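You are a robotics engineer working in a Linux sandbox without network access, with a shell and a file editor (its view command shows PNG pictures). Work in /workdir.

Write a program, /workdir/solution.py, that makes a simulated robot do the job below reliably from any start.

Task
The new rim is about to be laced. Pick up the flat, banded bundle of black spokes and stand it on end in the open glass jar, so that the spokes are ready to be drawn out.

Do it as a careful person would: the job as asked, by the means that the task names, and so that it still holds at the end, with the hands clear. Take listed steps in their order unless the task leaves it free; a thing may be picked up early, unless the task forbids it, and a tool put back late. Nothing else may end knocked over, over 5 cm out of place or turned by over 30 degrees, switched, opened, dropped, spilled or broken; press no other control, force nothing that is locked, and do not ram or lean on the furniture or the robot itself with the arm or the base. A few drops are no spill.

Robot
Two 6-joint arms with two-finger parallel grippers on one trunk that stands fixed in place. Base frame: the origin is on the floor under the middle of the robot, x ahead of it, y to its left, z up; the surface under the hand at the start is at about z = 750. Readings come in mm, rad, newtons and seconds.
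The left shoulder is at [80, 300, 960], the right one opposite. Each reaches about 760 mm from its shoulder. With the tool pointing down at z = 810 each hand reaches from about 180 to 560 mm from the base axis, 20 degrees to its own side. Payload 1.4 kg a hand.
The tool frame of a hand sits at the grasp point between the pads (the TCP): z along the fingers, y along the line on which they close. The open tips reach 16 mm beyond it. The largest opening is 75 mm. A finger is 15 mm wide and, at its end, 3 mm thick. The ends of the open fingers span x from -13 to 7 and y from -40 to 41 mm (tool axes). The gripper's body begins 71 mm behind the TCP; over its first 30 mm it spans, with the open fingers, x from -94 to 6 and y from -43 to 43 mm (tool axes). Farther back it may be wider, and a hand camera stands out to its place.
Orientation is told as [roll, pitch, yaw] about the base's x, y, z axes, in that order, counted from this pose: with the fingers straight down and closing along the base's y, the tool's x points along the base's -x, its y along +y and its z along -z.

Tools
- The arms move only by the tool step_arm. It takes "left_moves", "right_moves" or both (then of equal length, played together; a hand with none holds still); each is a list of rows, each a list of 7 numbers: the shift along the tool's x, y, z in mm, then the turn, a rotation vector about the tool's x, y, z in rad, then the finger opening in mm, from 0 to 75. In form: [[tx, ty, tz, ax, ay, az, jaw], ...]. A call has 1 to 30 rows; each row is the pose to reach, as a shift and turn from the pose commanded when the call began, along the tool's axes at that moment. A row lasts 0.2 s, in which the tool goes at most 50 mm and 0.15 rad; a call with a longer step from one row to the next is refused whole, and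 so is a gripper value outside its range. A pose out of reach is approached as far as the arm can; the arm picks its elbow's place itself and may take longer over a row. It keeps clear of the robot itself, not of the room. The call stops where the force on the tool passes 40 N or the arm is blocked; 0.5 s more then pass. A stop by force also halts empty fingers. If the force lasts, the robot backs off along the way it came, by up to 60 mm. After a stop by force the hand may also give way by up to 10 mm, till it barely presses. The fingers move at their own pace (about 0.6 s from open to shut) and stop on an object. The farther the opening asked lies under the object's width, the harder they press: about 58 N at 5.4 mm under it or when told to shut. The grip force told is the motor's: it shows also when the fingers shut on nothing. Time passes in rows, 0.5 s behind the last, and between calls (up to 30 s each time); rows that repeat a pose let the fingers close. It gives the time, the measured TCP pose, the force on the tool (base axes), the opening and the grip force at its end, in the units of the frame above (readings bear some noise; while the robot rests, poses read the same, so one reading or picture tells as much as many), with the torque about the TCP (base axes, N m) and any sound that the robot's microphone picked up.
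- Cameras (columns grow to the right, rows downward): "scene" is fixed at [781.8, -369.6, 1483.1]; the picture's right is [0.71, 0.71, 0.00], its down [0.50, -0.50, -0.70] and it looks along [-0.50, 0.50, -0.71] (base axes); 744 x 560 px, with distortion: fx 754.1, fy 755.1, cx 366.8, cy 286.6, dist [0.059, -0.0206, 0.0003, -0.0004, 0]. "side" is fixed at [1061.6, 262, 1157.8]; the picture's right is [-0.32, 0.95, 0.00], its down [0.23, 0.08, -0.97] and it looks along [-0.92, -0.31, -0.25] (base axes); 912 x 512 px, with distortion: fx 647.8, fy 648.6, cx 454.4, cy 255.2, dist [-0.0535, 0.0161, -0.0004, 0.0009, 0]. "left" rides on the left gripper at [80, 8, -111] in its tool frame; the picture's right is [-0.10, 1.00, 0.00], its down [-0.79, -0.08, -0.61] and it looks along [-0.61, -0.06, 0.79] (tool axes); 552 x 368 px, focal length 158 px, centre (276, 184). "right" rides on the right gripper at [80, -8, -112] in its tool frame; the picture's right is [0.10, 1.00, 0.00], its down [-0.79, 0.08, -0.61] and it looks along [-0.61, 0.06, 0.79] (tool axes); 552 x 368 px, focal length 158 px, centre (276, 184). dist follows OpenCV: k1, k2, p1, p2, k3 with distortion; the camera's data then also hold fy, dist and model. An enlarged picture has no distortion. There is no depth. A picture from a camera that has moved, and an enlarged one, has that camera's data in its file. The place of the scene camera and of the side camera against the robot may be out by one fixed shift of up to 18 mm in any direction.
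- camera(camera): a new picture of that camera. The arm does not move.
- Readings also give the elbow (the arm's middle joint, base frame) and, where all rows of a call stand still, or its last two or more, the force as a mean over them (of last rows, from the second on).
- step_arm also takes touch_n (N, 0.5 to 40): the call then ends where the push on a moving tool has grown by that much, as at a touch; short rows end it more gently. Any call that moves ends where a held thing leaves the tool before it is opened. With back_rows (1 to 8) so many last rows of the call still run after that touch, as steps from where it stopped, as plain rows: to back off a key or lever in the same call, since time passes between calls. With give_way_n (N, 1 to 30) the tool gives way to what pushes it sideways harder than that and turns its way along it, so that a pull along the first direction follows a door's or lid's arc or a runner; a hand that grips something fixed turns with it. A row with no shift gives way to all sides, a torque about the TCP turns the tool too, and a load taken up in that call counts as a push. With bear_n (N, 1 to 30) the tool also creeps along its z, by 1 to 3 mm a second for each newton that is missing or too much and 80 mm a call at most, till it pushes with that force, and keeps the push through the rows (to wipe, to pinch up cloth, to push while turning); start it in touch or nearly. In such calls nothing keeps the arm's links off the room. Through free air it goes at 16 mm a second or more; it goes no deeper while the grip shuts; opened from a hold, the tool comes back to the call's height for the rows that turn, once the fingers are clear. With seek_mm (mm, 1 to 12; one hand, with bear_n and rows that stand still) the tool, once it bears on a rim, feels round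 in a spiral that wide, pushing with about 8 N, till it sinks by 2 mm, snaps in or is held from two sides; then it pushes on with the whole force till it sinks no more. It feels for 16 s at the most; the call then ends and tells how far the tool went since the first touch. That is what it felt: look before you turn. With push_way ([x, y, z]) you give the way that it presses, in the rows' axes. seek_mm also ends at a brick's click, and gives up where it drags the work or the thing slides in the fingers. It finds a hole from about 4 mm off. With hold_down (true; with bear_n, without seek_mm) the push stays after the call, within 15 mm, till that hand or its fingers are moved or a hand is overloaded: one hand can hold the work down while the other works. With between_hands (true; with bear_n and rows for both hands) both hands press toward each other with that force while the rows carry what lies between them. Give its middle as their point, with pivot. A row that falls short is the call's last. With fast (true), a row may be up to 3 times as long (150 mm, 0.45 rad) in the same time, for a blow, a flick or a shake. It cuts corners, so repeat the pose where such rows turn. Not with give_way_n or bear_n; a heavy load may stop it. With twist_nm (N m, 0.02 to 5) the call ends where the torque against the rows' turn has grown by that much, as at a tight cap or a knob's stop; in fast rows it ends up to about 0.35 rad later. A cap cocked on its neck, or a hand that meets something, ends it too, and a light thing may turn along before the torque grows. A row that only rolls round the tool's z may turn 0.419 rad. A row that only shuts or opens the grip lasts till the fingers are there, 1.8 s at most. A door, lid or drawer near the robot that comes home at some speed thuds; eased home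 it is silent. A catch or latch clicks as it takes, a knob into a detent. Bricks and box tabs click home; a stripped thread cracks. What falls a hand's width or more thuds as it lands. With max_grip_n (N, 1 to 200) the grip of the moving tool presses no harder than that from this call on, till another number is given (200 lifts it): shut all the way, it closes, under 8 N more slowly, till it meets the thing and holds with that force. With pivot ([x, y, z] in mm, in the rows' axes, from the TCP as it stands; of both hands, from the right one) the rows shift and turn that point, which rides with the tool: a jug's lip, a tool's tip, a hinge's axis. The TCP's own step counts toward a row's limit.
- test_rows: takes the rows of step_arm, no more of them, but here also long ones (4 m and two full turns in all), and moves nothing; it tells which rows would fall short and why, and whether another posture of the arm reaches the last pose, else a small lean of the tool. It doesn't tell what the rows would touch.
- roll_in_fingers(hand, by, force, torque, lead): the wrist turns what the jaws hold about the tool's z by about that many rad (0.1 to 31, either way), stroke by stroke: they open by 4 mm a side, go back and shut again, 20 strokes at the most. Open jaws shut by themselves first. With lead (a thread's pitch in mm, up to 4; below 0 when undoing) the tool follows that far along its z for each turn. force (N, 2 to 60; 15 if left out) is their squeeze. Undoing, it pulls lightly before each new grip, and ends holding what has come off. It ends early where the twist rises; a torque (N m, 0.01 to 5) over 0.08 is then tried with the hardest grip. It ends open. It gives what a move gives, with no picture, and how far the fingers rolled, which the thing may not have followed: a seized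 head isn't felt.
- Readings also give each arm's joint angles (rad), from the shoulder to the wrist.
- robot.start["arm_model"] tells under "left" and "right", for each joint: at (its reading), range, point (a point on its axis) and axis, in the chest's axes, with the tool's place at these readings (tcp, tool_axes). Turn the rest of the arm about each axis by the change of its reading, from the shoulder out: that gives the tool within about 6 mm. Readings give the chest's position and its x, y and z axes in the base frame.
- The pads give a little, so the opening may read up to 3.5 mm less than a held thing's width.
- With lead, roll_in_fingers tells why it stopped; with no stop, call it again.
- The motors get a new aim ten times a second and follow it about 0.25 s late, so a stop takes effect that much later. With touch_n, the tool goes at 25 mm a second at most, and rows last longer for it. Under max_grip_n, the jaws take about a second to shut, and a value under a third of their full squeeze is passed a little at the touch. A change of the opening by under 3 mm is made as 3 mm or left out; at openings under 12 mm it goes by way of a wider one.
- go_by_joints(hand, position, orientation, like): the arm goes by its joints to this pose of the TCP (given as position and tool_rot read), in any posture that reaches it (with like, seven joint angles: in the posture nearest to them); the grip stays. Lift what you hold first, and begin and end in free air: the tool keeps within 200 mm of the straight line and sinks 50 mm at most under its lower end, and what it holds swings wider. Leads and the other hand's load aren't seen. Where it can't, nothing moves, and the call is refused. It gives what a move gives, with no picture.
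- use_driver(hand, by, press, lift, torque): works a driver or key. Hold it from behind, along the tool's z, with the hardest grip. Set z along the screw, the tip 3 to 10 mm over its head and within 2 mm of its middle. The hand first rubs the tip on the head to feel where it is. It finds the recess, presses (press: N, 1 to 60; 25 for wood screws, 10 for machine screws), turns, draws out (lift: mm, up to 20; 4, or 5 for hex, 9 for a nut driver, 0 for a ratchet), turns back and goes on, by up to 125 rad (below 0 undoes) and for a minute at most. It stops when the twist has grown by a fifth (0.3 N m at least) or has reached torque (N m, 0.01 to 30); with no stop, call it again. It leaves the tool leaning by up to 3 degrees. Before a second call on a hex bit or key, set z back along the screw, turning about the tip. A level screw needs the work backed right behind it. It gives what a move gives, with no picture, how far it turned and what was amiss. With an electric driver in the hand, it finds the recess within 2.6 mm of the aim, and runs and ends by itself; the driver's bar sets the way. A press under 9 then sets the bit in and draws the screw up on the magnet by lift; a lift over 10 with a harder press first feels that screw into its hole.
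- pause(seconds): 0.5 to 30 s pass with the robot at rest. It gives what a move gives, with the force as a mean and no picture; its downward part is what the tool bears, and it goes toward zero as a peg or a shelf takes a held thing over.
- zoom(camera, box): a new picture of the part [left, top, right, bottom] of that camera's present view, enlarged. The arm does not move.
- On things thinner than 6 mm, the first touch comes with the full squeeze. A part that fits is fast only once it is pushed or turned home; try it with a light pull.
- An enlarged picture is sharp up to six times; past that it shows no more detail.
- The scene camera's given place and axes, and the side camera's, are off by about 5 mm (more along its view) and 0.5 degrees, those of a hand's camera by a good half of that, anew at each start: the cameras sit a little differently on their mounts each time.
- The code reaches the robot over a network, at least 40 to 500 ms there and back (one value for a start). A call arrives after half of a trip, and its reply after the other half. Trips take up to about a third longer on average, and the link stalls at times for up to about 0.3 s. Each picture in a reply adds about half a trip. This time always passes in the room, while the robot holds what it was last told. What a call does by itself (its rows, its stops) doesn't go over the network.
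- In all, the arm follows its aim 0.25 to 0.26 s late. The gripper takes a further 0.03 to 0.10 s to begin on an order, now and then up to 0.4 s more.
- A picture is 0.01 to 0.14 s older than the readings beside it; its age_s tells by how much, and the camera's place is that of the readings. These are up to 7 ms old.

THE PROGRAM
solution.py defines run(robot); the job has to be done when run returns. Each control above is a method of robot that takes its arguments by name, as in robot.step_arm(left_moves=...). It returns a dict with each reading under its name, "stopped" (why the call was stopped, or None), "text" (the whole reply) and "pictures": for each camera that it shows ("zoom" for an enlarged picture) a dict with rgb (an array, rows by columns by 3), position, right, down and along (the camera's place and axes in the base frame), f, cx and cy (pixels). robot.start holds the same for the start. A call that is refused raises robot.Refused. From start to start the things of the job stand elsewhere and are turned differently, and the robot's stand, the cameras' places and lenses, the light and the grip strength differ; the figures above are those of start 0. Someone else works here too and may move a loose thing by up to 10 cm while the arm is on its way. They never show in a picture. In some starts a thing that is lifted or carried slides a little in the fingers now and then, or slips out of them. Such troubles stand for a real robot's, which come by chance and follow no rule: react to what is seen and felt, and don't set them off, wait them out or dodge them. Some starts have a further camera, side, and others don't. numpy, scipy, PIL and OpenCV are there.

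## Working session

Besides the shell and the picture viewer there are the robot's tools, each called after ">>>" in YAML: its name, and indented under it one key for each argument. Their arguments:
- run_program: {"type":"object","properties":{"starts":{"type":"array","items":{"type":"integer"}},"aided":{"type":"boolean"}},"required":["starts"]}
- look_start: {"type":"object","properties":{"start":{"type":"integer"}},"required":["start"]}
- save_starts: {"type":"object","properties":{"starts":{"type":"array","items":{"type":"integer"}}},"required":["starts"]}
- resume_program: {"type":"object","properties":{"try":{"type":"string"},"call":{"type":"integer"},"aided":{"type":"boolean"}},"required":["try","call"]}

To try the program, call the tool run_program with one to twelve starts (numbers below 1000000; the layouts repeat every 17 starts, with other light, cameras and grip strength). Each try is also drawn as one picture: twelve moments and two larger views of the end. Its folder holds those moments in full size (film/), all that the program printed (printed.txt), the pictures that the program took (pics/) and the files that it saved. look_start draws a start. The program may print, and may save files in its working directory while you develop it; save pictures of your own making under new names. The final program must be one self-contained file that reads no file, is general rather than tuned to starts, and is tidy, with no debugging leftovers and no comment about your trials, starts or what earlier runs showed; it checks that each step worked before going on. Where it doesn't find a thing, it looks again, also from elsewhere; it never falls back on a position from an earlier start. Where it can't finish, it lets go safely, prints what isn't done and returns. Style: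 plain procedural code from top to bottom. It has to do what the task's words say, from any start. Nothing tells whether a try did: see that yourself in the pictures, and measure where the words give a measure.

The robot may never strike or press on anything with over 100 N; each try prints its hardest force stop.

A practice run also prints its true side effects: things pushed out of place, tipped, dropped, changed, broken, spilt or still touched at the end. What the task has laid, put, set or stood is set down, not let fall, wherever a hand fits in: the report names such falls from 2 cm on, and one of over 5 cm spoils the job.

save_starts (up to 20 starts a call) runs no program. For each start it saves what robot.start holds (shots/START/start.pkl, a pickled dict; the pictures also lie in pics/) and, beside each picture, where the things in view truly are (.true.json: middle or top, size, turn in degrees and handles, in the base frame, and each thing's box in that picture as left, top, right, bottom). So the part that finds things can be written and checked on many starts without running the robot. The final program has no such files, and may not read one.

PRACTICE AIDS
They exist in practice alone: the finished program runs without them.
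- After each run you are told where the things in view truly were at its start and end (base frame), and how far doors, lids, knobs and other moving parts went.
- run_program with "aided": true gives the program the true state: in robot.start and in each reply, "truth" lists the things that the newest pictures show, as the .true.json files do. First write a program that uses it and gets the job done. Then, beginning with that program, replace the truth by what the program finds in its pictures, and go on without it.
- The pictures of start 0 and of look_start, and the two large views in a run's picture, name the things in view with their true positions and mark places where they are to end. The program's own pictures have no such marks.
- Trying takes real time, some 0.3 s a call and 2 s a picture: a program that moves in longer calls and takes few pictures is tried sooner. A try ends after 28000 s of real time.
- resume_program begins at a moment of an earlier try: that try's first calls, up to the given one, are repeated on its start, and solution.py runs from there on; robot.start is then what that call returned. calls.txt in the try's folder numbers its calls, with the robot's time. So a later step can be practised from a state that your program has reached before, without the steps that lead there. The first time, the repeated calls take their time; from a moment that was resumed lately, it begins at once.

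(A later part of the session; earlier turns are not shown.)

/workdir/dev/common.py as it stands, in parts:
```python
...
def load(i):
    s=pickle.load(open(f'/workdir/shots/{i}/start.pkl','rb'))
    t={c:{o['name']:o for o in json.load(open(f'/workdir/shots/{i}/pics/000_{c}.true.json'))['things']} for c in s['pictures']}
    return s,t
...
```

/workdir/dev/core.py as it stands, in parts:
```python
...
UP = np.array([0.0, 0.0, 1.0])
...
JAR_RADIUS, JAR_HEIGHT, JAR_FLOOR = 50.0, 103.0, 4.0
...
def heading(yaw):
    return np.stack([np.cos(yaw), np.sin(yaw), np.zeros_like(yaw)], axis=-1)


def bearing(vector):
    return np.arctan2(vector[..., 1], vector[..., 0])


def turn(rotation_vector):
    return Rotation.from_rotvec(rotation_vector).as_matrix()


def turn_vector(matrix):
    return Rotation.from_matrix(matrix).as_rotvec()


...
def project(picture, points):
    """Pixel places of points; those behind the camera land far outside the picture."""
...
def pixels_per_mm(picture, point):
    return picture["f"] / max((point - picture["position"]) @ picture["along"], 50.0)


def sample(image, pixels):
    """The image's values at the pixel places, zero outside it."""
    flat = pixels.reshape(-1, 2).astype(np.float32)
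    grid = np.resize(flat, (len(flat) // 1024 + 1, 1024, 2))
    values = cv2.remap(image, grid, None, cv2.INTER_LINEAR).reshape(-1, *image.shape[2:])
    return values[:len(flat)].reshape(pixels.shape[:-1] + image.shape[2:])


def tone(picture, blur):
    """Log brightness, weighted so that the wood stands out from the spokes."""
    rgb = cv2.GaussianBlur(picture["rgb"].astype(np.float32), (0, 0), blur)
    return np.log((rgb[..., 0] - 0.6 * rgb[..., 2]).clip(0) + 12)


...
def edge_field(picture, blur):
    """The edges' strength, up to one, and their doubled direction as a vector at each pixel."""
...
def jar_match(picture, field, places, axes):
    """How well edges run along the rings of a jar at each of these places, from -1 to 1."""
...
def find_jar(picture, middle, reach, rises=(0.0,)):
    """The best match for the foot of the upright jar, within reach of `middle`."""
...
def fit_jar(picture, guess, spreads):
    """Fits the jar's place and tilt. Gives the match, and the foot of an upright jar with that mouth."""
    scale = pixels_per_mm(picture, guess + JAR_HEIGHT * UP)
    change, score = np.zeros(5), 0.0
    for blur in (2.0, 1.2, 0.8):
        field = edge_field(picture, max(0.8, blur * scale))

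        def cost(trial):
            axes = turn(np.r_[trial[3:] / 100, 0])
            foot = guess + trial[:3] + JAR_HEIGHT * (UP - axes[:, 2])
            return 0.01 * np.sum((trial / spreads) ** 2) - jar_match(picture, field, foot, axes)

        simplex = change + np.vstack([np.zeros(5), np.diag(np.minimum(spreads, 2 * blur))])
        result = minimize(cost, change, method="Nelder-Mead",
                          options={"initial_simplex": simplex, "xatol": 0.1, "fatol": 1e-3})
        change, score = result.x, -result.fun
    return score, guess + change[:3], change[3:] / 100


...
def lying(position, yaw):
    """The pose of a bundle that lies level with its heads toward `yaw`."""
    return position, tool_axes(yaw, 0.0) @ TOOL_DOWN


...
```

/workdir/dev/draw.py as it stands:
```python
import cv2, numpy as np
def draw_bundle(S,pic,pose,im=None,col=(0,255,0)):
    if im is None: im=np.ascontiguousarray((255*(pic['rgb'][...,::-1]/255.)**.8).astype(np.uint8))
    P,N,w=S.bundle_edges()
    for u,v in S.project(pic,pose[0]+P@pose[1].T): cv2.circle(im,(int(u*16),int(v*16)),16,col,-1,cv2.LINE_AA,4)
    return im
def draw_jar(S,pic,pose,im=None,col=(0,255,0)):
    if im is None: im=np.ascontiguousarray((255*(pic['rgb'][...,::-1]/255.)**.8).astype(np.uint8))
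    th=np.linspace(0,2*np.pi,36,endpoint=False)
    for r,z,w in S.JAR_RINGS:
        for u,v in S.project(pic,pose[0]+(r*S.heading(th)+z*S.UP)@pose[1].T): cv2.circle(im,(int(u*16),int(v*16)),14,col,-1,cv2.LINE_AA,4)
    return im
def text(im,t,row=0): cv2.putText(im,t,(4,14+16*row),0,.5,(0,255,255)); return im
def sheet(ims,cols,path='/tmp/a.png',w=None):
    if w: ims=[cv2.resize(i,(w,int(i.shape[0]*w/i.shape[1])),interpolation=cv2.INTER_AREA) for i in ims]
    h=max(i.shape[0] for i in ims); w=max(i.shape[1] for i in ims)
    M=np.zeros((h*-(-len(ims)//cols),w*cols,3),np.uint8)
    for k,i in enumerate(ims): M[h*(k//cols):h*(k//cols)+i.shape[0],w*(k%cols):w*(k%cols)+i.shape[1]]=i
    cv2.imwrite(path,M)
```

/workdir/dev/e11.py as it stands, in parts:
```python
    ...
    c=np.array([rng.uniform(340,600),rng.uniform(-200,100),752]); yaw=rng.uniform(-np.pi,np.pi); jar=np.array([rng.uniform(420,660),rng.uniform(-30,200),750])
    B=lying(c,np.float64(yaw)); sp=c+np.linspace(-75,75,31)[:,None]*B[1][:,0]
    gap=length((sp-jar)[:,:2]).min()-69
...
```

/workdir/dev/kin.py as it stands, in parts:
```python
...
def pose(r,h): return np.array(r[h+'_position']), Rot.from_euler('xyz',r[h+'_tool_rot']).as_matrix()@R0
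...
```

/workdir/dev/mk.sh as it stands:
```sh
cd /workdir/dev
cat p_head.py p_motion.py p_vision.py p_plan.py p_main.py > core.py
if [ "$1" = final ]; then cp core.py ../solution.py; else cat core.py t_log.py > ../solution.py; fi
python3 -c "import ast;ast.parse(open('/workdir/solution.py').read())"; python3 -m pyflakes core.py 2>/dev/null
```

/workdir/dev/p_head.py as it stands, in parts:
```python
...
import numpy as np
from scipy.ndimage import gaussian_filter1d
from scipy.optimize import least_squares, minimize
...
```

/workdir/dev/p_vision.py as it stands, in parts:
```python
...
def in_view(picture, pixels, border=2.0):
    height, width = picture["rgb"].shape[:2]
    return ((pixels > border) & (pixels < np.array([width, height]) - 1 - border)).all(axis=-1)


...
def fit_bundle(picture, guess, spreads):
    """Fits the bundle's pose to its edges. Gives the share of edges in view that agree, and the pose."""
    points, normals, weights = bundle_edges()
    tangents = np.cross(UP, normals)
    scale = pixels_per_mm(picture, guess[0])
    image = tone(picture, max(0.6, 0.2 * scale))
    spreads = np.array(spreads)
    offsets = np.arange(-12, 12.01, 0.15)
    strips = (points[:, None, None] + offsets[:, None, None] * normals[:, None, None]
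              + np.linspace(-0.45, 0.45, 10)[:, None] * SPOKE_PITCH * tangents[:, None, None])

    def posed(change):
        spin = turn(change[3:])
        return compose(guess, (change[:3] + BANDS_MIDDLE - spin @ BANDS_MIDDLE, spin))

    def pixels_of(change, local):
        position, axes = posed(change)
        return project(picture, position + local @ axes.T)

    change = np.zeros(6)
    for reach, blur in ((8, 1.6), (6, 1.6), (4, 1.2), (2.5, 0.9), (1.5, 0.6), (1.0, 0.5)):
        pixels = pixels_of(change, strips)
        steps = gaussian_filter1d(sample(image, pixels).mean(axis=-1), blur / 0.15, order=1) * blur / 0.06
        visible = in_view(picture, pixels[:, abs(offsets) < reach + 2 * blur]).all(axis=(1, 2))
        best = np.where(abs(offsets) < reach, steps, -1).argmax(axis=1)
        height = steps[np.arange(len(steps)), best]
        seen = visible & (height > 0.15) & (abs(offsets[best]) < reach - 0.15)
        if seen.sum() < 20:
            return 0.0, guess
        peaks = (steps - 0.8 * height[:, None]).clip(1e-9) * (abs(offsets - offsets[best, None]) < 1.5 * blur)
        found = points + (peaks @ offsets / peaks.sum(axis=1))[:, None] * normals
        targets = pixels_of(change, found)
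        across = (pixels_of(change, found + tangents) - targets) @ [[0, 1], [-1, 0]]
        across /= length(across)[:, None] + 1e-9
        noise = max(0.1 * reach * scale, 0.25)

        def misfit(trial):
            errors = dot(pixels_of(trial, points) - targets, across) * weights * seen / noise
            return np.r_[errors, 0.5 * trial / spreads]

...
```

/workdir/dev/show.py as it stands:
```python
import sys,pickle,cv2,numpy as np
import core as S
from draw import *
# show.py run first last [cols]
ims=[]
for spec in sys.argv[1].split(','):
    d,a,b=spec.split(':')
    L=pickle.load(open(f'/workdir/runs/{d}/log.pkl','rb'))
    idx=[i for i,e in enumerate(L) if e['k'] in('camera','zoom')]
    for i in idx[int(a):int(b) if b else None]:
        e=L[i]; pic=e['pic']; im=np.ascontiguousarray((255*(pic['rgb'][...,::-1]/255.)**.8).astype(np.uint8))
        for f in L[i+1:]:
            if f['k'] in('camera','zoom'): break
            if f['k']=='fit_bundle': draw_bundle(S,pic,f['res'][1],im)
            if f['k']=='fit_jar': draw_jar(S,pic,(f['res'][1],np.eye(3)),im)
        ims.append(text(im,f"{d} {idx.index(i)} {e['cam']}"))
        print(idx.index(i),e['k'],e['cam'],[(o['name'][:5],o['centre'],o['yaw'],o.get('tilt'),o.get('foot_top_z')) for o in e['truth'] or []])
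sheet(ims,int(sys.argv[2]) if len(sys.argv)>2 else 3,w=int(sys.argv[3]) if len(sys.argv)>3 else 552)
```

```bash
cd /workdir/runs; head -14 012_start10/log.txt; echo; head -26 012_start15/log.txt; echo; cat 012_start12/log.txt | grep -v find_ | head -32; cd ../dev; python3 show.py 012_start10:4:8,012_start15:4:12 4 420 >/dev/null
```

```text
find_jar 0.52
fit_jar scene q0.78 at[537. 137. 750.] d[1. 1. 0.] tilt[-0. -0.] err[7. 7. 0.]
find_bundle 0.91
fit_bundle scene q0.98 at[554.  -6. 752.] d[ 0. -2.  0.] [ 1.  0. -1.] err[7. 3. 0.] tilt 0
choose_plan 0.73 left u-55 face -1 tilt 0.34 yaw -5 -> [474. -46. 752.] -77
find_bundle 0.80
fit_bundle left q0.68 at[558. -11. 737.] d[ 14.  -4. -15.] [-2. -2. -0.] err[ 11.  -2. -15.] tilt 0
fit_bundle left q0.54 at[554.  -9. 744.] d[-3.  3.  7.] [-0.  1. -0.] err[ 7.  0. -8.] tilt 0
set_jaw True t21 at[497. -10. 804.] lag[-1.  1.  5.] F[-5.  5.  1.] gap 56.0
find_jar 0.53
fit_jar scene q0.78 at[537. 137. 750.] d[ 1.  1. -0.] tilt[-0. -0.] err[ 7.  7. -0.]
find_bundle 0.91
fit_bundle scene q0.96 at[554.  -6. 752.] d[ 0. -2.  0.] [ 1.  0. -1.] err[7. 3. 0.] tilt 0
choose_plan 0.73 left u-55 face -1 tilt 0.34 yaw -5 -> [474. -46. 752.] -77

find_jar 0.73
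fit_jar scene q0.84 at[627.  54. 750.] d[-1. -2.  0.] tilt[ 0. -0.] err[-23.   4.   0.]
find_bundle 0.88
fit_bundle scene q0.80 at[508. -47. 752.] d[ 1. -2.  0.] [-2.  0. -2.] err[-22.   3.   0.] tilt 0
choose_plan 0.84 right u-55 face -1 tilt 0.00 yaw 70 -> [428.  13. 752.] 70
find_bundle 0.73
fit_bundle right q0.72 at[527. -41. 749.] d[ 1. -3. -3.] [-0. -1. -5.] err[-3.  9. -3.] tilt 0
fit_bundle right q0.85 at[528. -44. 748.] d[-3. -2. -1.] [-1. -0. -0.] err[-2.  6. -4.] tilt 0
fit_bundle right q0.82 at[528. -45. 749.] d[-1.  0.  1.] [ 0. -0. -0.] err[-2.  5. -3.] tilt 0
touch_down True t24 at[514. -95. 767.] lag[ 1.  2. 11.] F[0. 1. 2.] gap 56.1
set_jaw True t27 at[510. -94. 766.] lag[-3.  2. 10.] F[-8. -2.  3.] gap 37.6
fit_bundle right q0.56 at[527. -41. 745.] d[ 3.  3. -5.] [ 1. -3. -1.] err[-1.  8. -7.] tilt 0
set_jaw True t30 at[509. -93. 767.] lag[-4.  3. 11.] F[3. 1. 0.] gap 55.4
find_jar 0.73
fit_jar scene q0.84 at[627.  54. 750.] d[-1. -2.  0.] tilt[0. 0.] err[-23.   4.   0.]
find_bundle 0.88
fit_bundle scene q0.76 at[506. -46. 752.] d[ 1. -3.  0.] [-2.  0.  1.] err[-22.   3.   0.] tilt 0
choose_plan 0.85 right u-55 face -1 tilt 0.00 yaw 69 -> [426.  -6. 752.] 69
find_bundle 0.75
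fit_bundle right q0.71 at[525. -40. 749.] d[ 1. -5. -3.] [-1. -1. -6.] err[-3.  9. -3.] tilt 0
fit_bundle right q0.85 at[526. -44. 748.] d[-4. -1. -1.] [-1.  0. -0.] err[-2.  5. -4.] tilt 0
fit_bundle right q0.84 at[526. -43. 749.] d[ 1. -0.  1.] [-0. -0. -0.] err[-2.  6. -3.] tilt 0
touch_down True t59 at[510. -92. 768.] lag[ 1.  2. 12.] F[-5. -2.  4.] gap 55.4
set_jaw True t61 at[508. -92. 767.] lag[-1.  2. 11.] F[-4. -3.  4.] gap 37.6
fit_bundle right q0.48 at[525. -41. 747.] d[ 1.  2. -2.] [ 0. -2. -1.] err[-3.  7. -5.] tilt 0
set_jaw True t64 at[512. -93. 768.] lag[ 4.  2. 13.] F[-1. -0.  1.] gap 56.4

fit_jar scene q0.80 at[471. 165. 750.] d[ 3.  1. -0.] tilt[-0. -0.] err[ 1.  0. -0.]
fit_bundle scene q0.83 at[ 554. -128.  754.] d[ 4. -1.  2.] [ 0. -0. -1.] err[ 4. -1.  2.] tilt 0
choose_plan 0.80 right u-55 face -1 tilt 0.17 yaw 55 -> [ 514. -168.  754.] 112
fit_bundle right q0.91 at[ 551. -125.  751.] d[ 1. -0. -1.] [-2.  1. -2.] err[ 1.  2. -1.] tilt 0
fit_bundle right q0.94 at[ 550. -124.  751.] d[0. 2. 0.] [ 0. -0. -0.] err[ 0.  3. -1.] tilt 0
fit_bundle right q0.93 at[ 550. -123.  751.] d[1. 1. 0.] [-0. -0. -0.] err[-0.  4. -1.] tilt 0
touch_down True t24 at[ 519. -172.  768.] lag[ 3. -1. 21.] F[-0. -1.  7.] gap 55.9
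set_jaw True t26 at[ 519. -171.  768.] lag[ 3.  0. 21.] F[-1.  0.  6.] gap 37.4
fit_bundle right q0.52 at[ 552. -118.  746.] d[ 6.  1. -5.] [-0. -3. -1.] err[ 1.  9. -6.] tilt 0
set_jaw True t29 at[ 514. -168.  768.] lag[-2.  3. 21.] F[-2.  0.  7.] gap 56.2
fit_jar scene q0.81 at[471. 165. 750.] d[ 3.  1. -0.] tilt[-0.  0.] err[ 1.  0. -0.]
fit_bundle scene q0.85 at[ 555. -127.  755.] d[3. 1. 3.] [ 0. -0.  2.] err[ 5. -1.  3.] tilt 0
choose_plan 0.80 right u-55 face -1 tilt 0.17 yaw 54 -> [ 515. -167.  755.] 111
fit_bundle right q0.90 at[ 551. -125.  751.] d[ 0.  0. -1.] [-2.  1.  1.] err[ 1.  1. -1.] tilt 0
fit_bundle right q0.93 at[ 551. -124.  751.] d[1. 1. 0.] [-0. -0. -0.] err[ 1.  2. -1.] tilt 0
fit_bundle right q0.95 at[ 550. -123.  751.] d[ 0.  1. -0.] [-0.  0. -0.] err[ 0.  3. -1.] tilt 0
touch_down True t58 at[ 520. -169.  768.] lag[ 4.  1. 22.] F[0. 0. 7.] gap 56.2
set_jaw True t60 at[ 519. -169.  768.] lag[ 3.  1. 22.] F[-5. -2.  8.] gap 37.4
fit_bundle right q0.76 at[ 550. -122.  750.] d[ 1.  1. -1.] [ 0. -0.  0.] err[-1.  5. -2.] tilt 0
touch_down True t75 at[ 536. -216.  769.] lag[ 2.  0. 14.] F[4. 0. 5.] gap 37.4
set_jaw True t78 at[ 543. -213.  770.] lag[ 9.  2. 15.] F[3. 2. 4.] gap 56.2
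fit_jar scene q0.81 at[471. 165. 750.] d[ 3.  1. -0.] tilt[-0.  0.] err[ 1.  0. -0.]
fit_bundle scene q0.89 at[ 518. -167.  752.] d[ 2. -1. -0.] [ 0. -0. -0.] err[ 3. -2. -0.] tilt 0
choose_plan 1.00 right u52 face -1 tilt -0.20 yaw 108
fit_bundle right q0.99 at[ 519. -163.  752.] d[ 1. -1. -0.] [-1.  3. -1.] err[ 4.  2. -0.] tilt 0
fit_bundle right q0.99 at[ 520. -162.  753.] d[ 1. -1.  1.] [ 1. -1.  0.] err[5. 3. 1.] tilt 0
fit_bundle right q1.00 at[ 521. -160.  755.] d[ 2. -2.  2.] [-0. -0.  0.] err[6. 5. 3.] tilt 0
touch_down True t112 at[ 500. -110.  771.] lag[ 2.  0. 24.] F[-4. -2.  8.] gap 56.2
set_jaw True t114 at[ 503. -108.  771.] lag[ 5.  1. 23.] F[-7. -4.  7.] gap 37.7
fit_bundle right q1.00 at[ 522. -160.  754.] d[-1. -1. -1.] [-0. -0. -1.] err[7. 5. 2.] tilt 0
fit_jar right q0.68 at[479. 174. 763.] d[-2.  1.  1.] tilt[-1. -2.] err[ 9.  9. 13.]
fit_bundle right q0.96 at[352. 166. 928.] d[ 1. -1.  0.] [ 0. -0.  0.] err[5. 5. 6.] tilt 58
```

View /tmp/a.png

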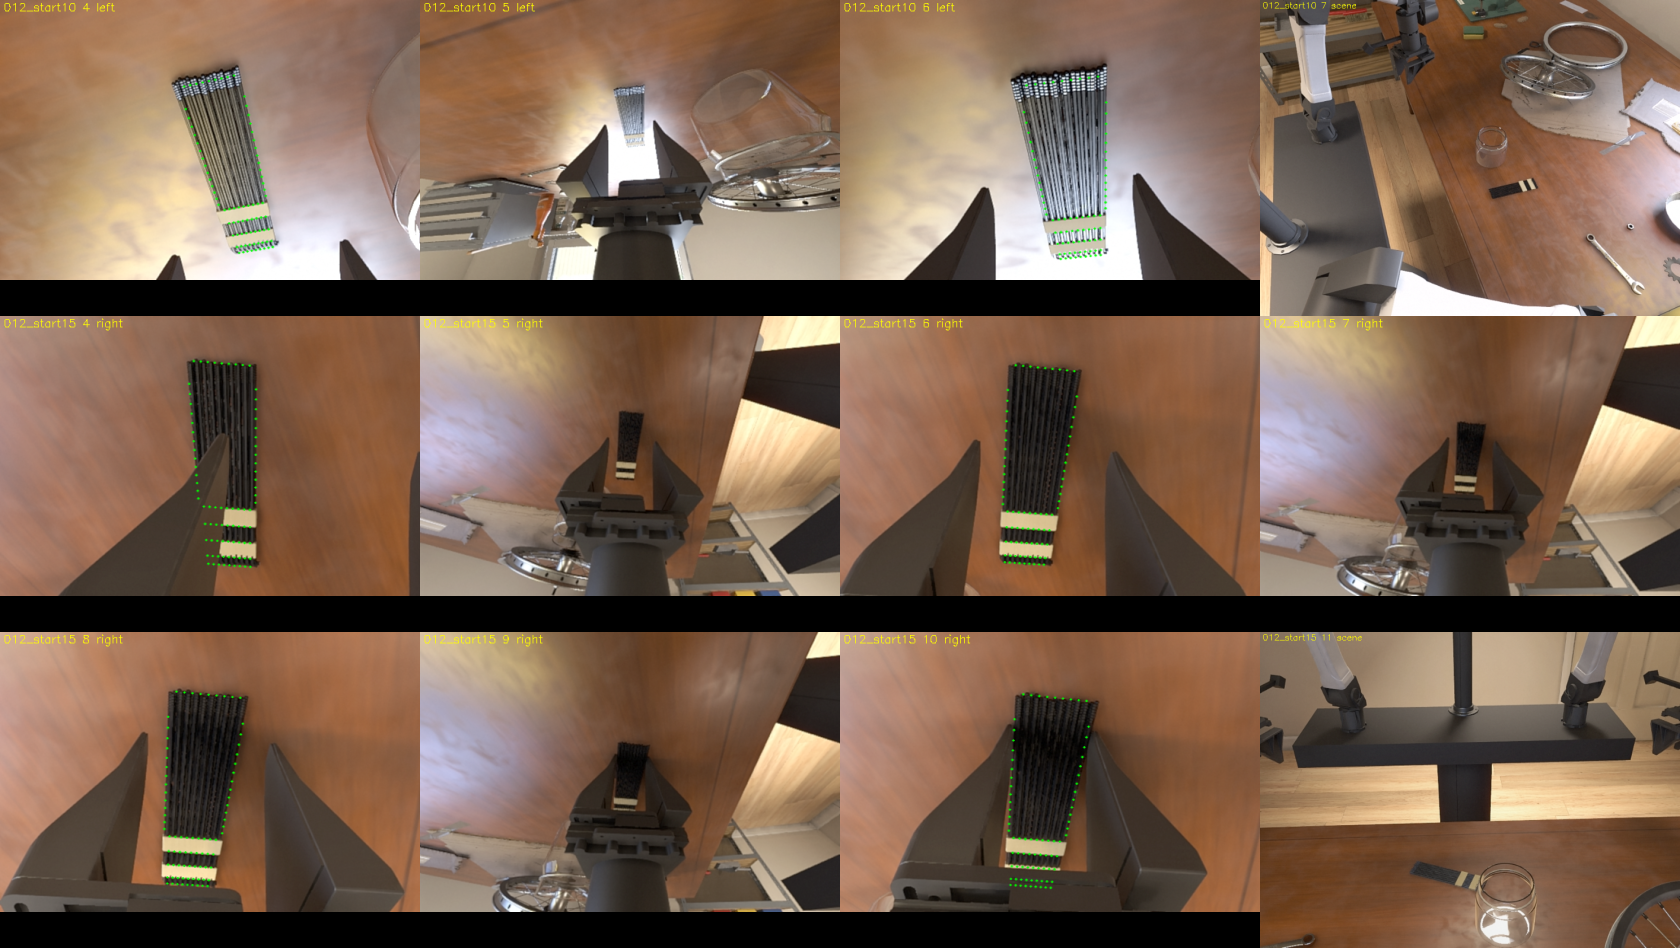

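```bash
cd /workdir/dev; cat > e12.py <<'E'
from core import *
import pickle,draw
L=pickle.load(open('/workdir/runs/012_start10/log.pkl','rb'))
F=[e for e in L if e['k']=='fit_bundle' and e['cam']!='scene'][:2]
ims=[]
for e in F:
    pic=e['args'][0]; pose=e['res'][1]
    u,v=np.meshgrid(np.arange(-95,95,.25),np.arange(-32,32,.25))
    px=project(pic,pose[0]+np.stack([u,v,0*u+1.5],-1)@pose[1].T)
    rgb=sample(pic['rgb'].astype(np.float32),px)
    t=sample(tone(pic,.7),px)
    ch=np.log(rgb[...,0]+15)-np.log(rgb[...,2]+15)
    g=lambda a,lo,hi: np.repeat(((a-lo)/(hi-lo)*255).clip(0,255).astype(np.uint8)[...,None],3,2)
    ims+=[rgb[...,::-1].astype(np.uint8),g(t,3,5),g(ch,-.2,.5)]
draw.sheet([ims[i] for i in (0,3,1,4,2,5)],2)
E
python3 e12.py
```

```text
(no output)
```

View /tmp/a.png

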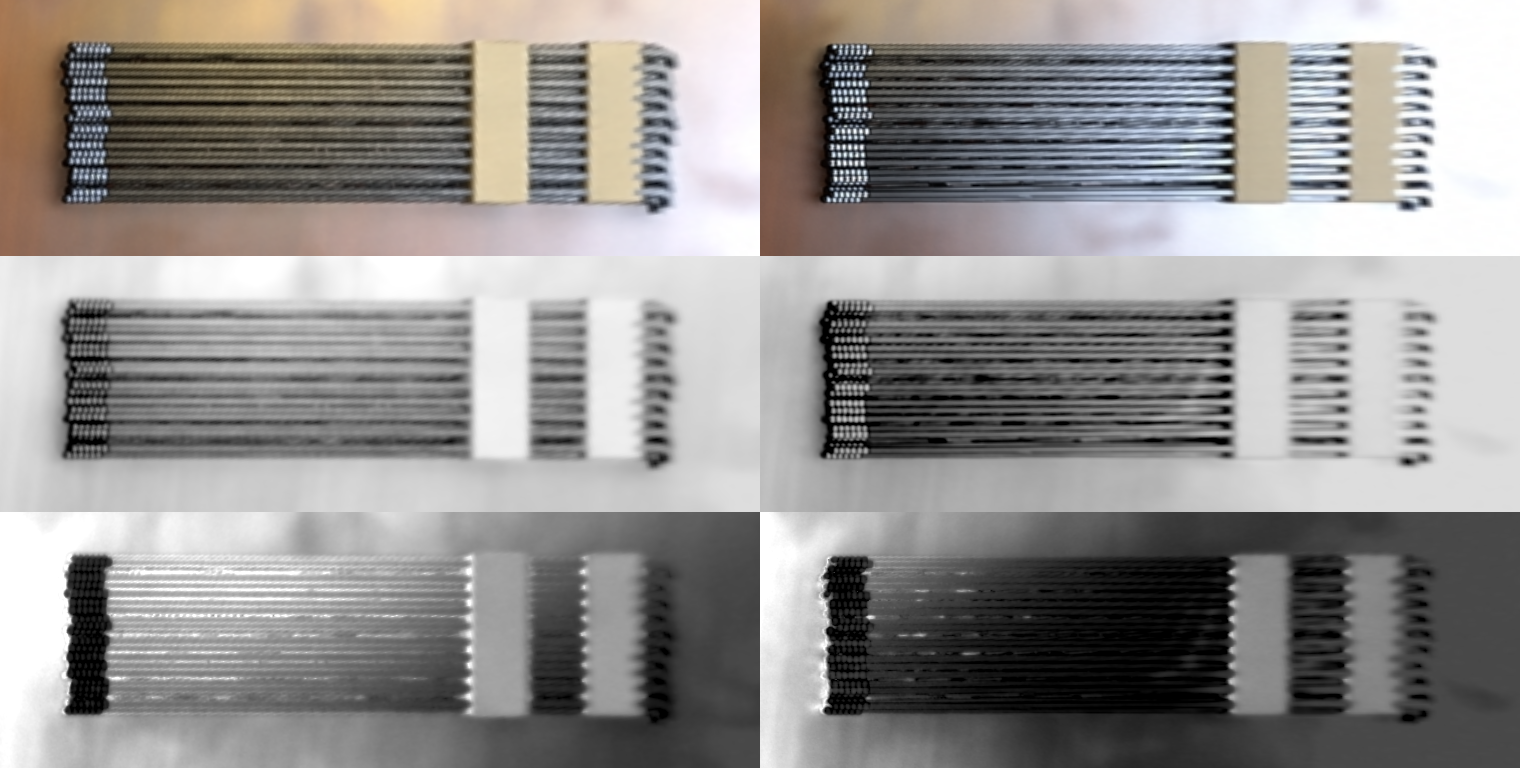

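```bash
cd /workdir/dev; cp p_vision.py p_vision_old.py; python3 - <<'E'
s=open('p_vision.py').read()
a=s.index("    for reach, blur in ((8, 1.6)"); b=s.index("        targets = pixels_of(change, found)")
s=s[:a]+'''    for reach in (8, 6, 4, 2.5, 1.5, 1.0):
        pixels = pixels_of(change, strips)
        steps = gaussian_filter1d(sample(image, pixels).mean(axis=-1), 4, order=1) * 10
        beyond = np.roll(maximum_filter1d(abs(steps), 21), -24, axis=1)
        strength = np.where(abs(offsets) < reach, np.minimum(steps, 0.3 + 0.2 * steps) - beyond, -9)
        best = strength.argmax(axis=1)
        visible = in_view(picture, pixels[:, abs(offsets) < reach + 3]).all(axis=(1, 2))
        seen = visible & (strength.max(axis=1) > 0.03) & (abs(offsets[best]) < reach - 0.15)
        if seen.sum() < 20:
            return 0.0, guess
        height = steps[np.arange(len(steps)), best, None]
        peaks = (steps - 0.7 * height).clip(1e-9) * (abs(offsets - offsets[best, None]) < 0.8)
        found = points + (peaks @ offsets / peaks.sum(axis=1))[:, None] * normals
'''+s[b:]
s=s.replace("offsets = np.arange(-12, 12.01, 0.15)","offsets = np.arange(-9, 13.6, 0.15)")
open('p_vision.py','w').write(s)
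s=open('p_head.py').read()
s=s.replace("import gaussian_filter1d","import gaussian_filter1d, maximum_filter1d")
open('p_head.py','w').write(s)
E
sh mk.sh
cat > e13.py <<'E'
from core import *
import pickle,sys,glob
np.set_printoptions(precision=1,suppress=True,linewidth=200,sign=' ')
f=lambda v:' '.join('%5.1f'%x for x in v)
for d in sys.argv[1:]:
    L=pickle.load(open(f'/workdir/runs/{d}/log.pkl','rb')); print(d); n=0
    for e in L:
        if e['k']!='fit_bundle' or e['cam']=='scene': continue
        n+=1
        if n>int(__import__('os').environ.get('N',99)): break
        q,p=fit_bundle(*e['args']); q0,p0=e['res']
        o=[o for o in e['truth'] if o['name'].startswith('bund')]
        if not o: continue
        c=o[0]['centre']; g=e['args'][1]
        A=lying(0,np.radians(o[0]['yaw']))[1] if o[0]['tilt']==0 else g[1]
        print(' %.2f'%q0,f(p0[0]-c),'|',f(np.degrees(turn_vector(A.T@p0[1]))),' ==> %.2f'%q,f(p[0]-c),'|',f(np.degrees(turn_vector(A.T@p[1]))),o[0]['tilt'])
E
N=4 python3 e13.py 012_start10 012_start15; python3 e13.py 008_start13 012_start0 012_start7
```

```text
012_start10
 0.68  10.5  -2.4 -14.9 |  -1.8  -1.7   4.5  ==> 0.82  -3.6  -0.8   1.0 |  -1.9   1.0   4.2 0
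 0.54   7.4   0.4  -8.4 |  -1.8  -0.9   4.4  ==> 0.72  -4.0  -0.5  -0.2 |  -2.2   0.3   4.3 0
 0.77  11.4  -2.3 -15.8 |  -1.9  -1.6   4.6  ==> 0.77  -3.7  -0.5   1.1 |  -1.7   1.0   4.2 0
 0.51   4.5  -0.2  -6.9 |  -2.3  -2.3   4.3  ==> 0.67  -3.8  -0.7   0.0 |  -2.1   0.2   4.4 0
012_start15
 0.72  -2.6   9.1  -2.6 |  -0.2  -0.5   1.1  ==> 0.66  -2.6   9.2  -2.7 |  -0.5  -0.6   1.1 0
 0.85  -1.6   5.9  -3.8 |  -0.9  -0.6   0.9  ==> 0.84  -1.6   5.8  -3.4 |  -0.5  -0.9   0.9 0
 0.82  -1.9   5.1  -2.7 |  -0.9  -0.9   0.9  ==> 0.73  -1.8   5.4  -2.7 |  -0.8  -1.0   0.9 0
 0.56  -1.2   7.9  -7.3 |  -0.2  -4.0   2.1  ==> 0.50  -2.0   5.7  -4.4 |  -0.9  -1.5   1.4 0
008_start13
 0.96   2.1   9.3   0.4 |   0.7   0.3   2.6  ==> 0.85   2.1   9.2   0.6 |   0.7   0.1   2.6 0
 0.95   1.9   8.9  -0.3 |   0.7  -0.2   2.6  ==> 0.82   1.8   8.8  -0.2 |   0.9  -0.4   2.6 0
 0.96   3.1   7.1  -0.6 |   0.7  -0.6   2.3  ==> 0.82   3.1   7.0  -0.6 |   0.7  -0.7   2.3 0
 0.78   2.3   7.2  -1.3 |   0.5  -0.8   2.2  ==> 0.57   2.5   7.4  -1.4 |   0.7  -0.9   2.2 0
 0.99   0.2  11.2  -1.7 |  -0.9   1.0   1.9  ==> 0.89   0.2  10.9  -1.2 |  -0.5   0.8   1.9 0
 0.99   1.6  10.1  -2.2 |   0.7   0.2   2.0  ==> 0.88   1.6  10.0  -1.8 |   0.7  -0.1   2.0 0
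 1.00   2.5  10.1  -2.2 |   0.6   0.1   2.0  ==> 0.89   2.5  10.1  -2.1 |   0.6   0.0   2.0 0
 0.99   3.8   9.4  -3.5 |   1.0  -0.2   2.3  ==> 0.86   3.8   9.4  -3.4 |   1.0  -0.1   2.3 0
 0.97   6.7   6.4   6.8 |   0.0  -4.3   0.4  ==> 0.90   6.8   6.4   6.8 |  -0.0  -4.3   0.4 61
 0.34  43.7  29.7  41.2 |  10.5  43.4  -5.2  ==> 0.44  26.7  11.4  32.4 |  40.5   8.4  -0.9 126
012_start0
 0.98  -2.2  -5.5   7.6 |  -0.8   3.4   0.6  ==> 0.95  -2.2  -5.6   8.2 |  -0.5   3.3   0.6 0
 0.99  -3.5  -4.6   7.1 |  -0.4   3.2   0.6  ==> 0.94  -3.5  -4.7   7.6 |  -0.2   2.9   0.6 0
 0.97  -0.7  -0.6   8.7 |  -0.4   2.7   0.7  ==> 0.95  -0.7  -0.6   8.8 |  -0.3   2.7   0.8 0
 1.00  -1.6  -0.5   8.0 |  -0.5   2.3   1.2  ==> 0.92  -1.6  -0.4   8.1 |  -0.5   2.4   1.2 0
 0.97  -0.4  -0.4   8.1 |  -0.6   0.3  -0.2  ==> 0.94  -0.2  -0.5   8.0 |  -0.5   0.4  -0.2 58
 0.96  -1.0   3.4   6.7 |  -0.6  -0.1  -0.0  ==> 0.89  -0.8   3.2   6.7 |  -0.4   0.0   0.0 85
 0.96  -0.8   2.6   6.9 |   0.2  -0.1   0.1  ==> 0.89  -0.4   2.5   7.0 |   0.1   0.1   0.1 85
 0.93  -1.6   2.7   6.2 |  -0.1   0.1   0.0  ==> 0.89  -1.4   2.6   6.2 |  -0.5   0.1   0.0 85
012_start7
 1.00   1.8  14.6   2.5 |  -1.5   1.8  -3.4  ==> 0.88   2.0  15.0   2.3 |  -1.4   2.7  -3.4 0
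 0.99  -1.2  11.7   0.5 |  -1.4   2.3  -3.5  ==> 0.87  -1.0  12.0   0.3 |  -1.3   2.9  -3.5 0
 1.00  -4.3  12.7  -1.7 |  -1.6   2.9  -3.5  ==> 0.93  -4.2  12.8  -1.6 |  -1.5   3.6  -3.5 0
 0.97  -4.9  11.5  -2.7 |  -2.1   2.8  -3.1  ==> 0.84  -4.9  11.5  -2.7 |  -1.7   3.1  -3.2 0
 0.82  -5.7   0.4  -5.9 |  -1.5  -1.2  -0.6  ==> 0.98  -5.6   0.4  -3.7 |  -0.4  -0.8  -0.6 0
 0.77  -2.2   1.2  -5.1 |  -1.9  -1.0  -0.3  ==> 0.95  -2.1   1.2  -3.4 |  -1.0  -1.1  -0.2 0
 0.86  -2.0  -0.3  -3.5 |  -1.9  -0.8  -0.4  ==> 0.95  -2.0  -0.3  -3.3 |  -1.8  -0.9  -0.3 0
 0.86  -1.0   0.7  -3.9 |  -1.6  -0.6  -0.5  ==> 0.90  -1.0   0.7  -3.7 |  -1.7  -0.7  -0.5 0
 0.89   7.4   1.6  -3.8 |  -0.1  -3.4  -0.7  ==> 0.92   7.2   1.7  -3.8 |  -0.2  -3.6  -0.7 63
 0.90   7.9   1.1  -4.2 |   0.3  -1.0  -0.2  ==> 0.97   8.0   1.1  -4.1 |  -0.2  -0.9  -0.2 88
 0.90   7.9   0.5  -3.8 |   0.5  -0.3  -0.2  ==> 0.96   7.9   0.6  -3.8 |  -0.0  -0.3  -0.2 87
 0.90   7.3  -0.2  -3.5 |   0.3   0.2  -0.2  ==> 0.94   7.4  -0.2  -3.4 |   0.2   0.3  -0.2 86
```

```bash
cd /workdir/dev; python3 show.py 012_start0:-11:-10,012_start0:-5:-4,012_start0:-3:-2,012_start3:-11:-10,012_start3:-5:-4,012_start3:-3:-2,012_start7:-11:-10,012_start7:-5:-4,012_start7:-3:-2,012_start12:-11:-10,012_start12:-5:-4,012_start12:-3:-2 3
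```

```text
18 zoom left [('bundl', [541.0, 1.0, 880.0], -53.0, 85, [805.0, 955.0]), ('glass', [537.0, 8.0, 801.0], 74.0, 0, [750.0, 853.0])]
24 zoom left [('bundl', [540.0, 2.0, 832.0], -51.0, 84, [757.0, 907.0]), ('glass', [537.0, 8.0, 801.0], 74.0, 0, [750.0, 853.0])]
26 zoom left [('bundl', [541.0, 6.0, 815.0], -16.0, 54, [754.0, 876.0]), ('glass', [537.0, 8.0, 801.0], 74.0, 0, [750.0, 853.0])]
29 zoom right [('bundl', [437.0, 102.0, 879.0], 18.0, 86, [804.0, 954.0]), ('glass', [421.0, 85.0, 801.0], 133.0, 0, [750.0, 853.0])]
35 zoom right [('bundl', [438.0, 101.0, 832.0], 18.0, 86, [757.0, 907.0]), ('glass', [421.0, 85.0, 801.0], 133.0, 0, [750.0, 853.0])]
37 zoom right [('bundl', [436.0, 108.0, 828.0], 53.0, 82, [754.0, 902.0]), ('glass', [421.0, 85.0, 801.0], 133.0, 0, [750.0, 853.0])]
29 zoom left [('bundl', [540.0, 202.0, 877.0], -8.0, 87, [803.0, 951.0]), ('glass', [537.0, 199.0, 801.0], 97.0, 0, [750.0, 853.0])]
35 zoom left [('bundl', [539.0, 202.0, 832.0], -7.0, 86, [758.0, 906.0]), ('glass', [537.0, 199.0, 801.0], 97.0, 0, [750.0, 853.0])]
37 zoom left [('bundl', [541.0, 199.0, 816.0], -3.0, 54, [754.0, 877.0]), ('glass', [537.0, 199.0, 801.0], 97.0, 0, [750.0, 853.0])]
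40 zoom right [('bundl', [476.0, 175.0, 884.0], 26.0, 84, [809.0, 959.0]), ('glass', [470.0, 165.0, 801.0], -8.0, 0, [750.0, 853.0])]
46 zoom right [('bundl', [477.0, 173.0, 837.0], 28.0, 84, [762.0, 912.0]), ('glass', [470.0, 165.0, 801.0], -8.0, 0, [750.0, 853.0])]
48 zoom right [('bundl', [473.0, 168.0, 815.0], 53.0, 54, [754.0, 876.0]), ('glass', [470.0, 164.0, 801.0], -7.0, 0, [750.0, 853.0])]
```

View /tmp/a.png

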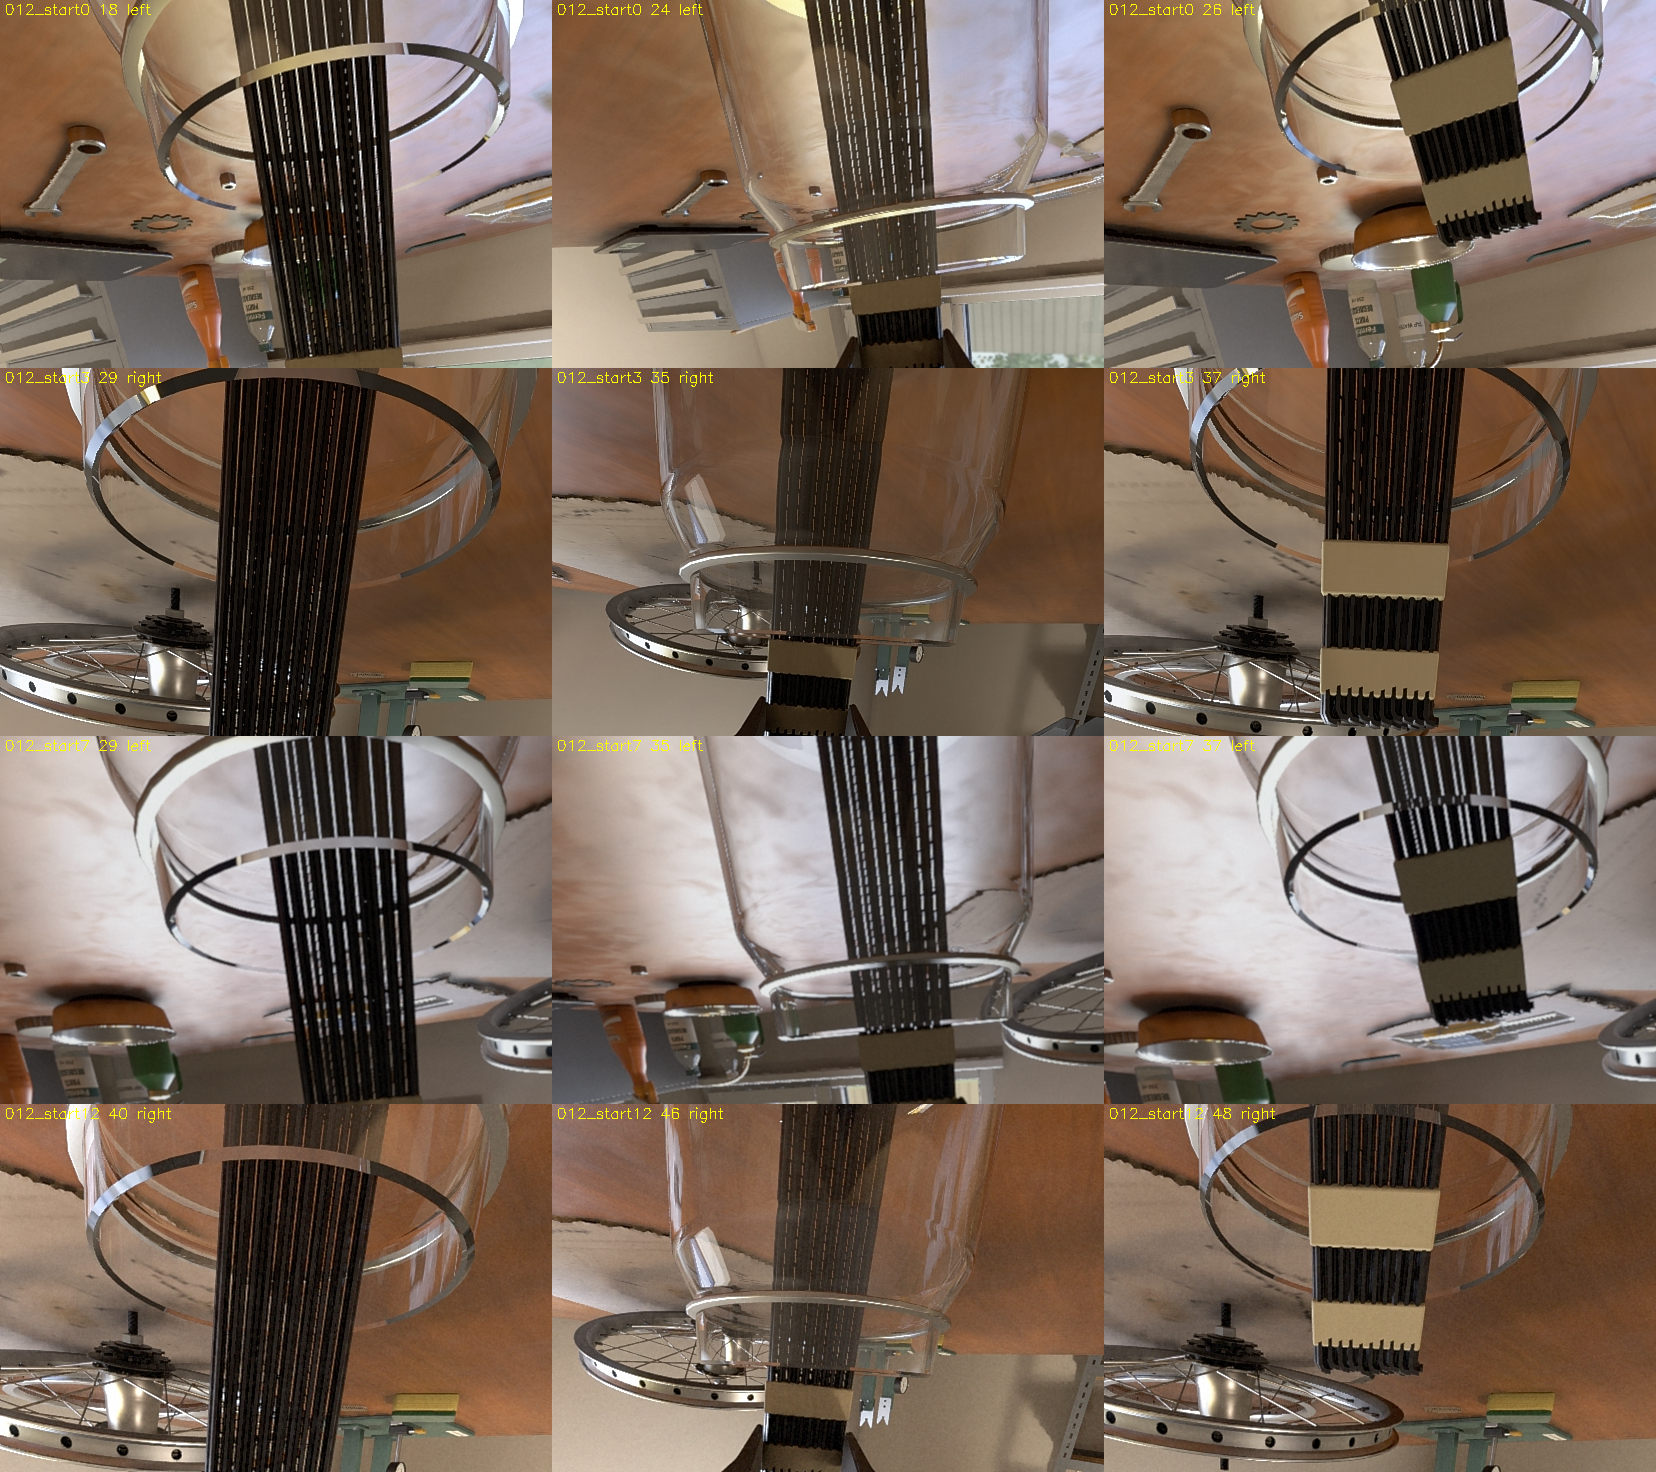

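```bash
cd /workdir/dev; cat > e14.py <<'E'
import core as S
from core import *
import pickle,sys,glob,draw
np.set_printoptions(precision=1,suppress=True,linewidth=200,sign=' ')
f=lambda v:' '.join('%5.1f'%x for x in v)
def fit2(picture, guess, spreads, blurs=(2.0,1.0,0.5,0.3)):
    scale = pixels_per_mm(picture, guess + JAR_HEIGHT * UP)
    change=np.zeros(5)
    for blur in blurs:
        field = edge_field(picture, max(0.7, blur * scale))
        def cost(trial):
            axes = turn(np.r_[trial[3:] / 100, 0])
            foot = guess + trial[:3] + JAR_HEIGHT * (UP - axes[:, 2])
            return 0.01 * np.sum((trial / spreads) ** 2) - jar_match(picture, field, foot, axes)
        simplex = change + np.vstack([np.zeros(5), np.diag(np.minimum(spreads, 2 * blur))])
        result = minimize(cost, change, method="Nelder-Mead", options={"initial_simplex": simplex, "xatol": 0.05, "fatol": 3e-4})
        change, score = result.x, -result.fun
    axes=turn(np.r_[change[3:] / 100, 0])
    return score, (guess + change[:3] + JAR_HEIGHT * (UP - axes[:, 2]),axes)
def cases(dirs):
    for d in dirs:
        L=pickle.load(open(f'/workdir/runs/{d}/log.pkl','rb'))
        J=[i for i,e in enumerate(L) if e['k']=='fit_jar' and e['cam']!='scene']
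        if not J: continue
        e=L[J[0]]; jar=e['res'][1]
        B=[i for i in range(J[0],len(L)) if L[i]['k']=='fit_bundle']
        yield d,'look',e['args'][0],jar,L[B[0]]
        for i in B[1:4]: yield d,'in',L[i-2]['pic'],jar,L[i]
if __name__=='__main__':
  S.JAR_RINGS=((41.5,103,1),(44,103,1),(45.5,87,.5))
  ims=[]; maps={'look':[],'in':[]}
  for d,tag,pic,jar,eb in cases(['012_start0','012_start3','012_start7','012_start12']):
    sc,g=find_jar(pic,jar,16,np.arange(-12,13,3))
    q,pose=fit2(pic,g,np.array([15,15,15,6,6]))
    bp=fit_bundle(*eb['args'])[1]
    T={o['name'][:4]:o for o in eb['truth']}
    rel=pose[1].T@(bp[0]-pose[0]); tr=np.array(T['bund']['centre'])-np.r_[T['glas']['centre'][:2],750]
    yaw=bearing(eb['tool'][eb['cam']][1][:,2]); A=lying(0,yaw)[1]
    ax=pose[1].T@bp[1][:,0]; t,y=np.radians([T['bund']['tilt'],T['bund']['yaw']]); tax=np.cos(t)*heading(y)+np.sin(t)*UP
    print(d,tag,'%.2f %.2f'%(sc,q),'d',f(pose[0]+103*pose[1][:,2]-103*UP-jar),'tilt',f(np.degrees(turn_vector(pose[1]))[:2]),'rel err',f(A.T@(rel-tr)),'lean err',f(np.degrees(A.T@(ax-tax))[:2]))
    ims.append(draw.draw_jar(S,pic,pose))
    field=edge_field(pic,max(.7,.3*pixels_per_mm(pic,jar+103*UP)))
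    keep=S.JAR_RINGS; M=np.zeros((110,56))
    for a,z in enumerate(np.arange(106,51,-.5)):
        for b,r in enumerate(np.arange(38,52,.25)):
            S.JAR_RINGS=((r,z,1),); M[a,b]=jar_match(pic,field,pose[0],pose[1])
    S.JAR_RINGS=keep; maps[tag].append(M)
  pickle.dump(maps,open('/tmp/maps.pkl','wb'))
  from scipy.ndimage import maximum_filter
  for k in maps:
    M=np.mean(maps[k],0); P=np.argwhere((M==maximum_filter(M,3))&(M>.15))
    print(k,[(38+.25*b,106-.5*a,round(M[a,b],2)) for a,b in sorted(P.tolist(),key=lambda p:-M[p[0],p[1]])[:12]])
  draw.sheet(ims[::2],3,w=500)
E
python3 e14.py | sed 's/np.float64//g'
```

```text
012_start0 look 0.72 0.90 d   3.2  -1.1  -3.3 tilt  -2.7   0.6 rel err   1.3  -1.4   0.9 lean err   1.3  -0.5
012_start0 in 0.05 0.20 d   3.7   2.4  -2.2 tilt  -2.2   0.2 rel err  -0.3  -0.4   1.5 lean err   0.7  -0.3
012_start0 in 0.13 0.22 d   6.4   1.6  -2.8 tilt  -1.8  -0.4 rel err  -2.3  -0.7   2.3 lean err   1.6   0.4
012_start0 in 0.14 0.23 d  -1.4   2.8 -21.2 tilt   0.3   5.5 rel err   0.6   1.0  20.6 lean err  -4.5  -1.0
012_start3 look 0.73 0.83 d  -5.2  -1.5   2.3 tilt   0.8  -3.3 rel err  -2.0  -0.9   0.7 lean err   0.7   0.7
012_start3 in 0.10 0.18 d  -6.2  -8.6  -3.1 tilt  -0.1  -2.5 rel err  -2.3   0.1   1.8 lean err   0.4   0.4
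012_start3 in 0.15 0.26 d  -8.4  -9.2  -2.9 tilt   0.3  -3.4 rel err  -0.4  -0.6   1.3 lean err   1.6  -0.2
012_start3 in 0.11 0.25 d  -9.6  -9.2  -2.4 tilt   0.5  -3.5 rel err   0.6  -0.3   0.2 lean err   1.7  -0.2
012_start7 look 0.68 0.82 d   6.2  -0.5  -5.4 tilt   0.5  -0.4 rel err  -1.3  -1.4   6.0 lean err   1.3   0.0
012_start7 in 0.08 0.24 d   1.7  -1.3  -1.4 tilt   0.9   1.2 rel err   2.3  -0.3   0.4 lean err  -0.1   0.1
012_start7 in 0.10 0.26 d   6.2  -5.5  -3.6 tilt   0.1   0.9 rel err  -2.3   1.9   2.9 lean err   0.7  -0.6
012_start7 in 0.13 0.36 d  -1.5  -4.9 -17.1 tilt   0.6  -0.2 rel err   5.4   2.3  16.7 lean err   1.6   0.1
012_start12 look 0.70 0.83 d  -2.0  -0.9  -0.3 tilt  -0.2  -2.4 rel err  -1.6  -2.4  -1.4 lean err   0.3   0.9
012_start12 in 0.11 0.19 d   0.1  -5.7  -6.1 tilt  -0.8  -2.3 rel err  -0.6  -0.2   1.0 lean err   0.8  -0.1
012_start12 in 0.14 0.25 d  -0.8  -5.6  -5.8 tilt  -0.6  -2.8 rel err  -0.0  -0.6   1.1 lean err   0.8  -0.2
012_start12 in 0.08 0.11 d  -4.3  -5.5   9.1 tilt  -1.3   3.6 rel err   1.8  -0.8 -13.3 lean err  -3.9   4.1
look [(44.0, 103.0, (0.87)), (41.5, 103.0, (0.85)), (46.0, 86.0, (0.83)), (41.75, 83.0, (0.81)), (43.75, 88.5, (0.8)), (41.5, 86.0, (0.78)), (38.0, 93.0, (0.56)), (50.75, 76.0, (0.5)), (51.5, 75.5, (0.5)), (38.0, 89.5, (0.49)), (38.0, 97.0, (0.48)), (49.25, 71.0, (0.47))]
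in [(44.0, 103.0, (0.28)), (41.5, 103.0, (0.26)), (43.0, 104.0, (0.24)), (42.25, 103.5, (0.23))]
```

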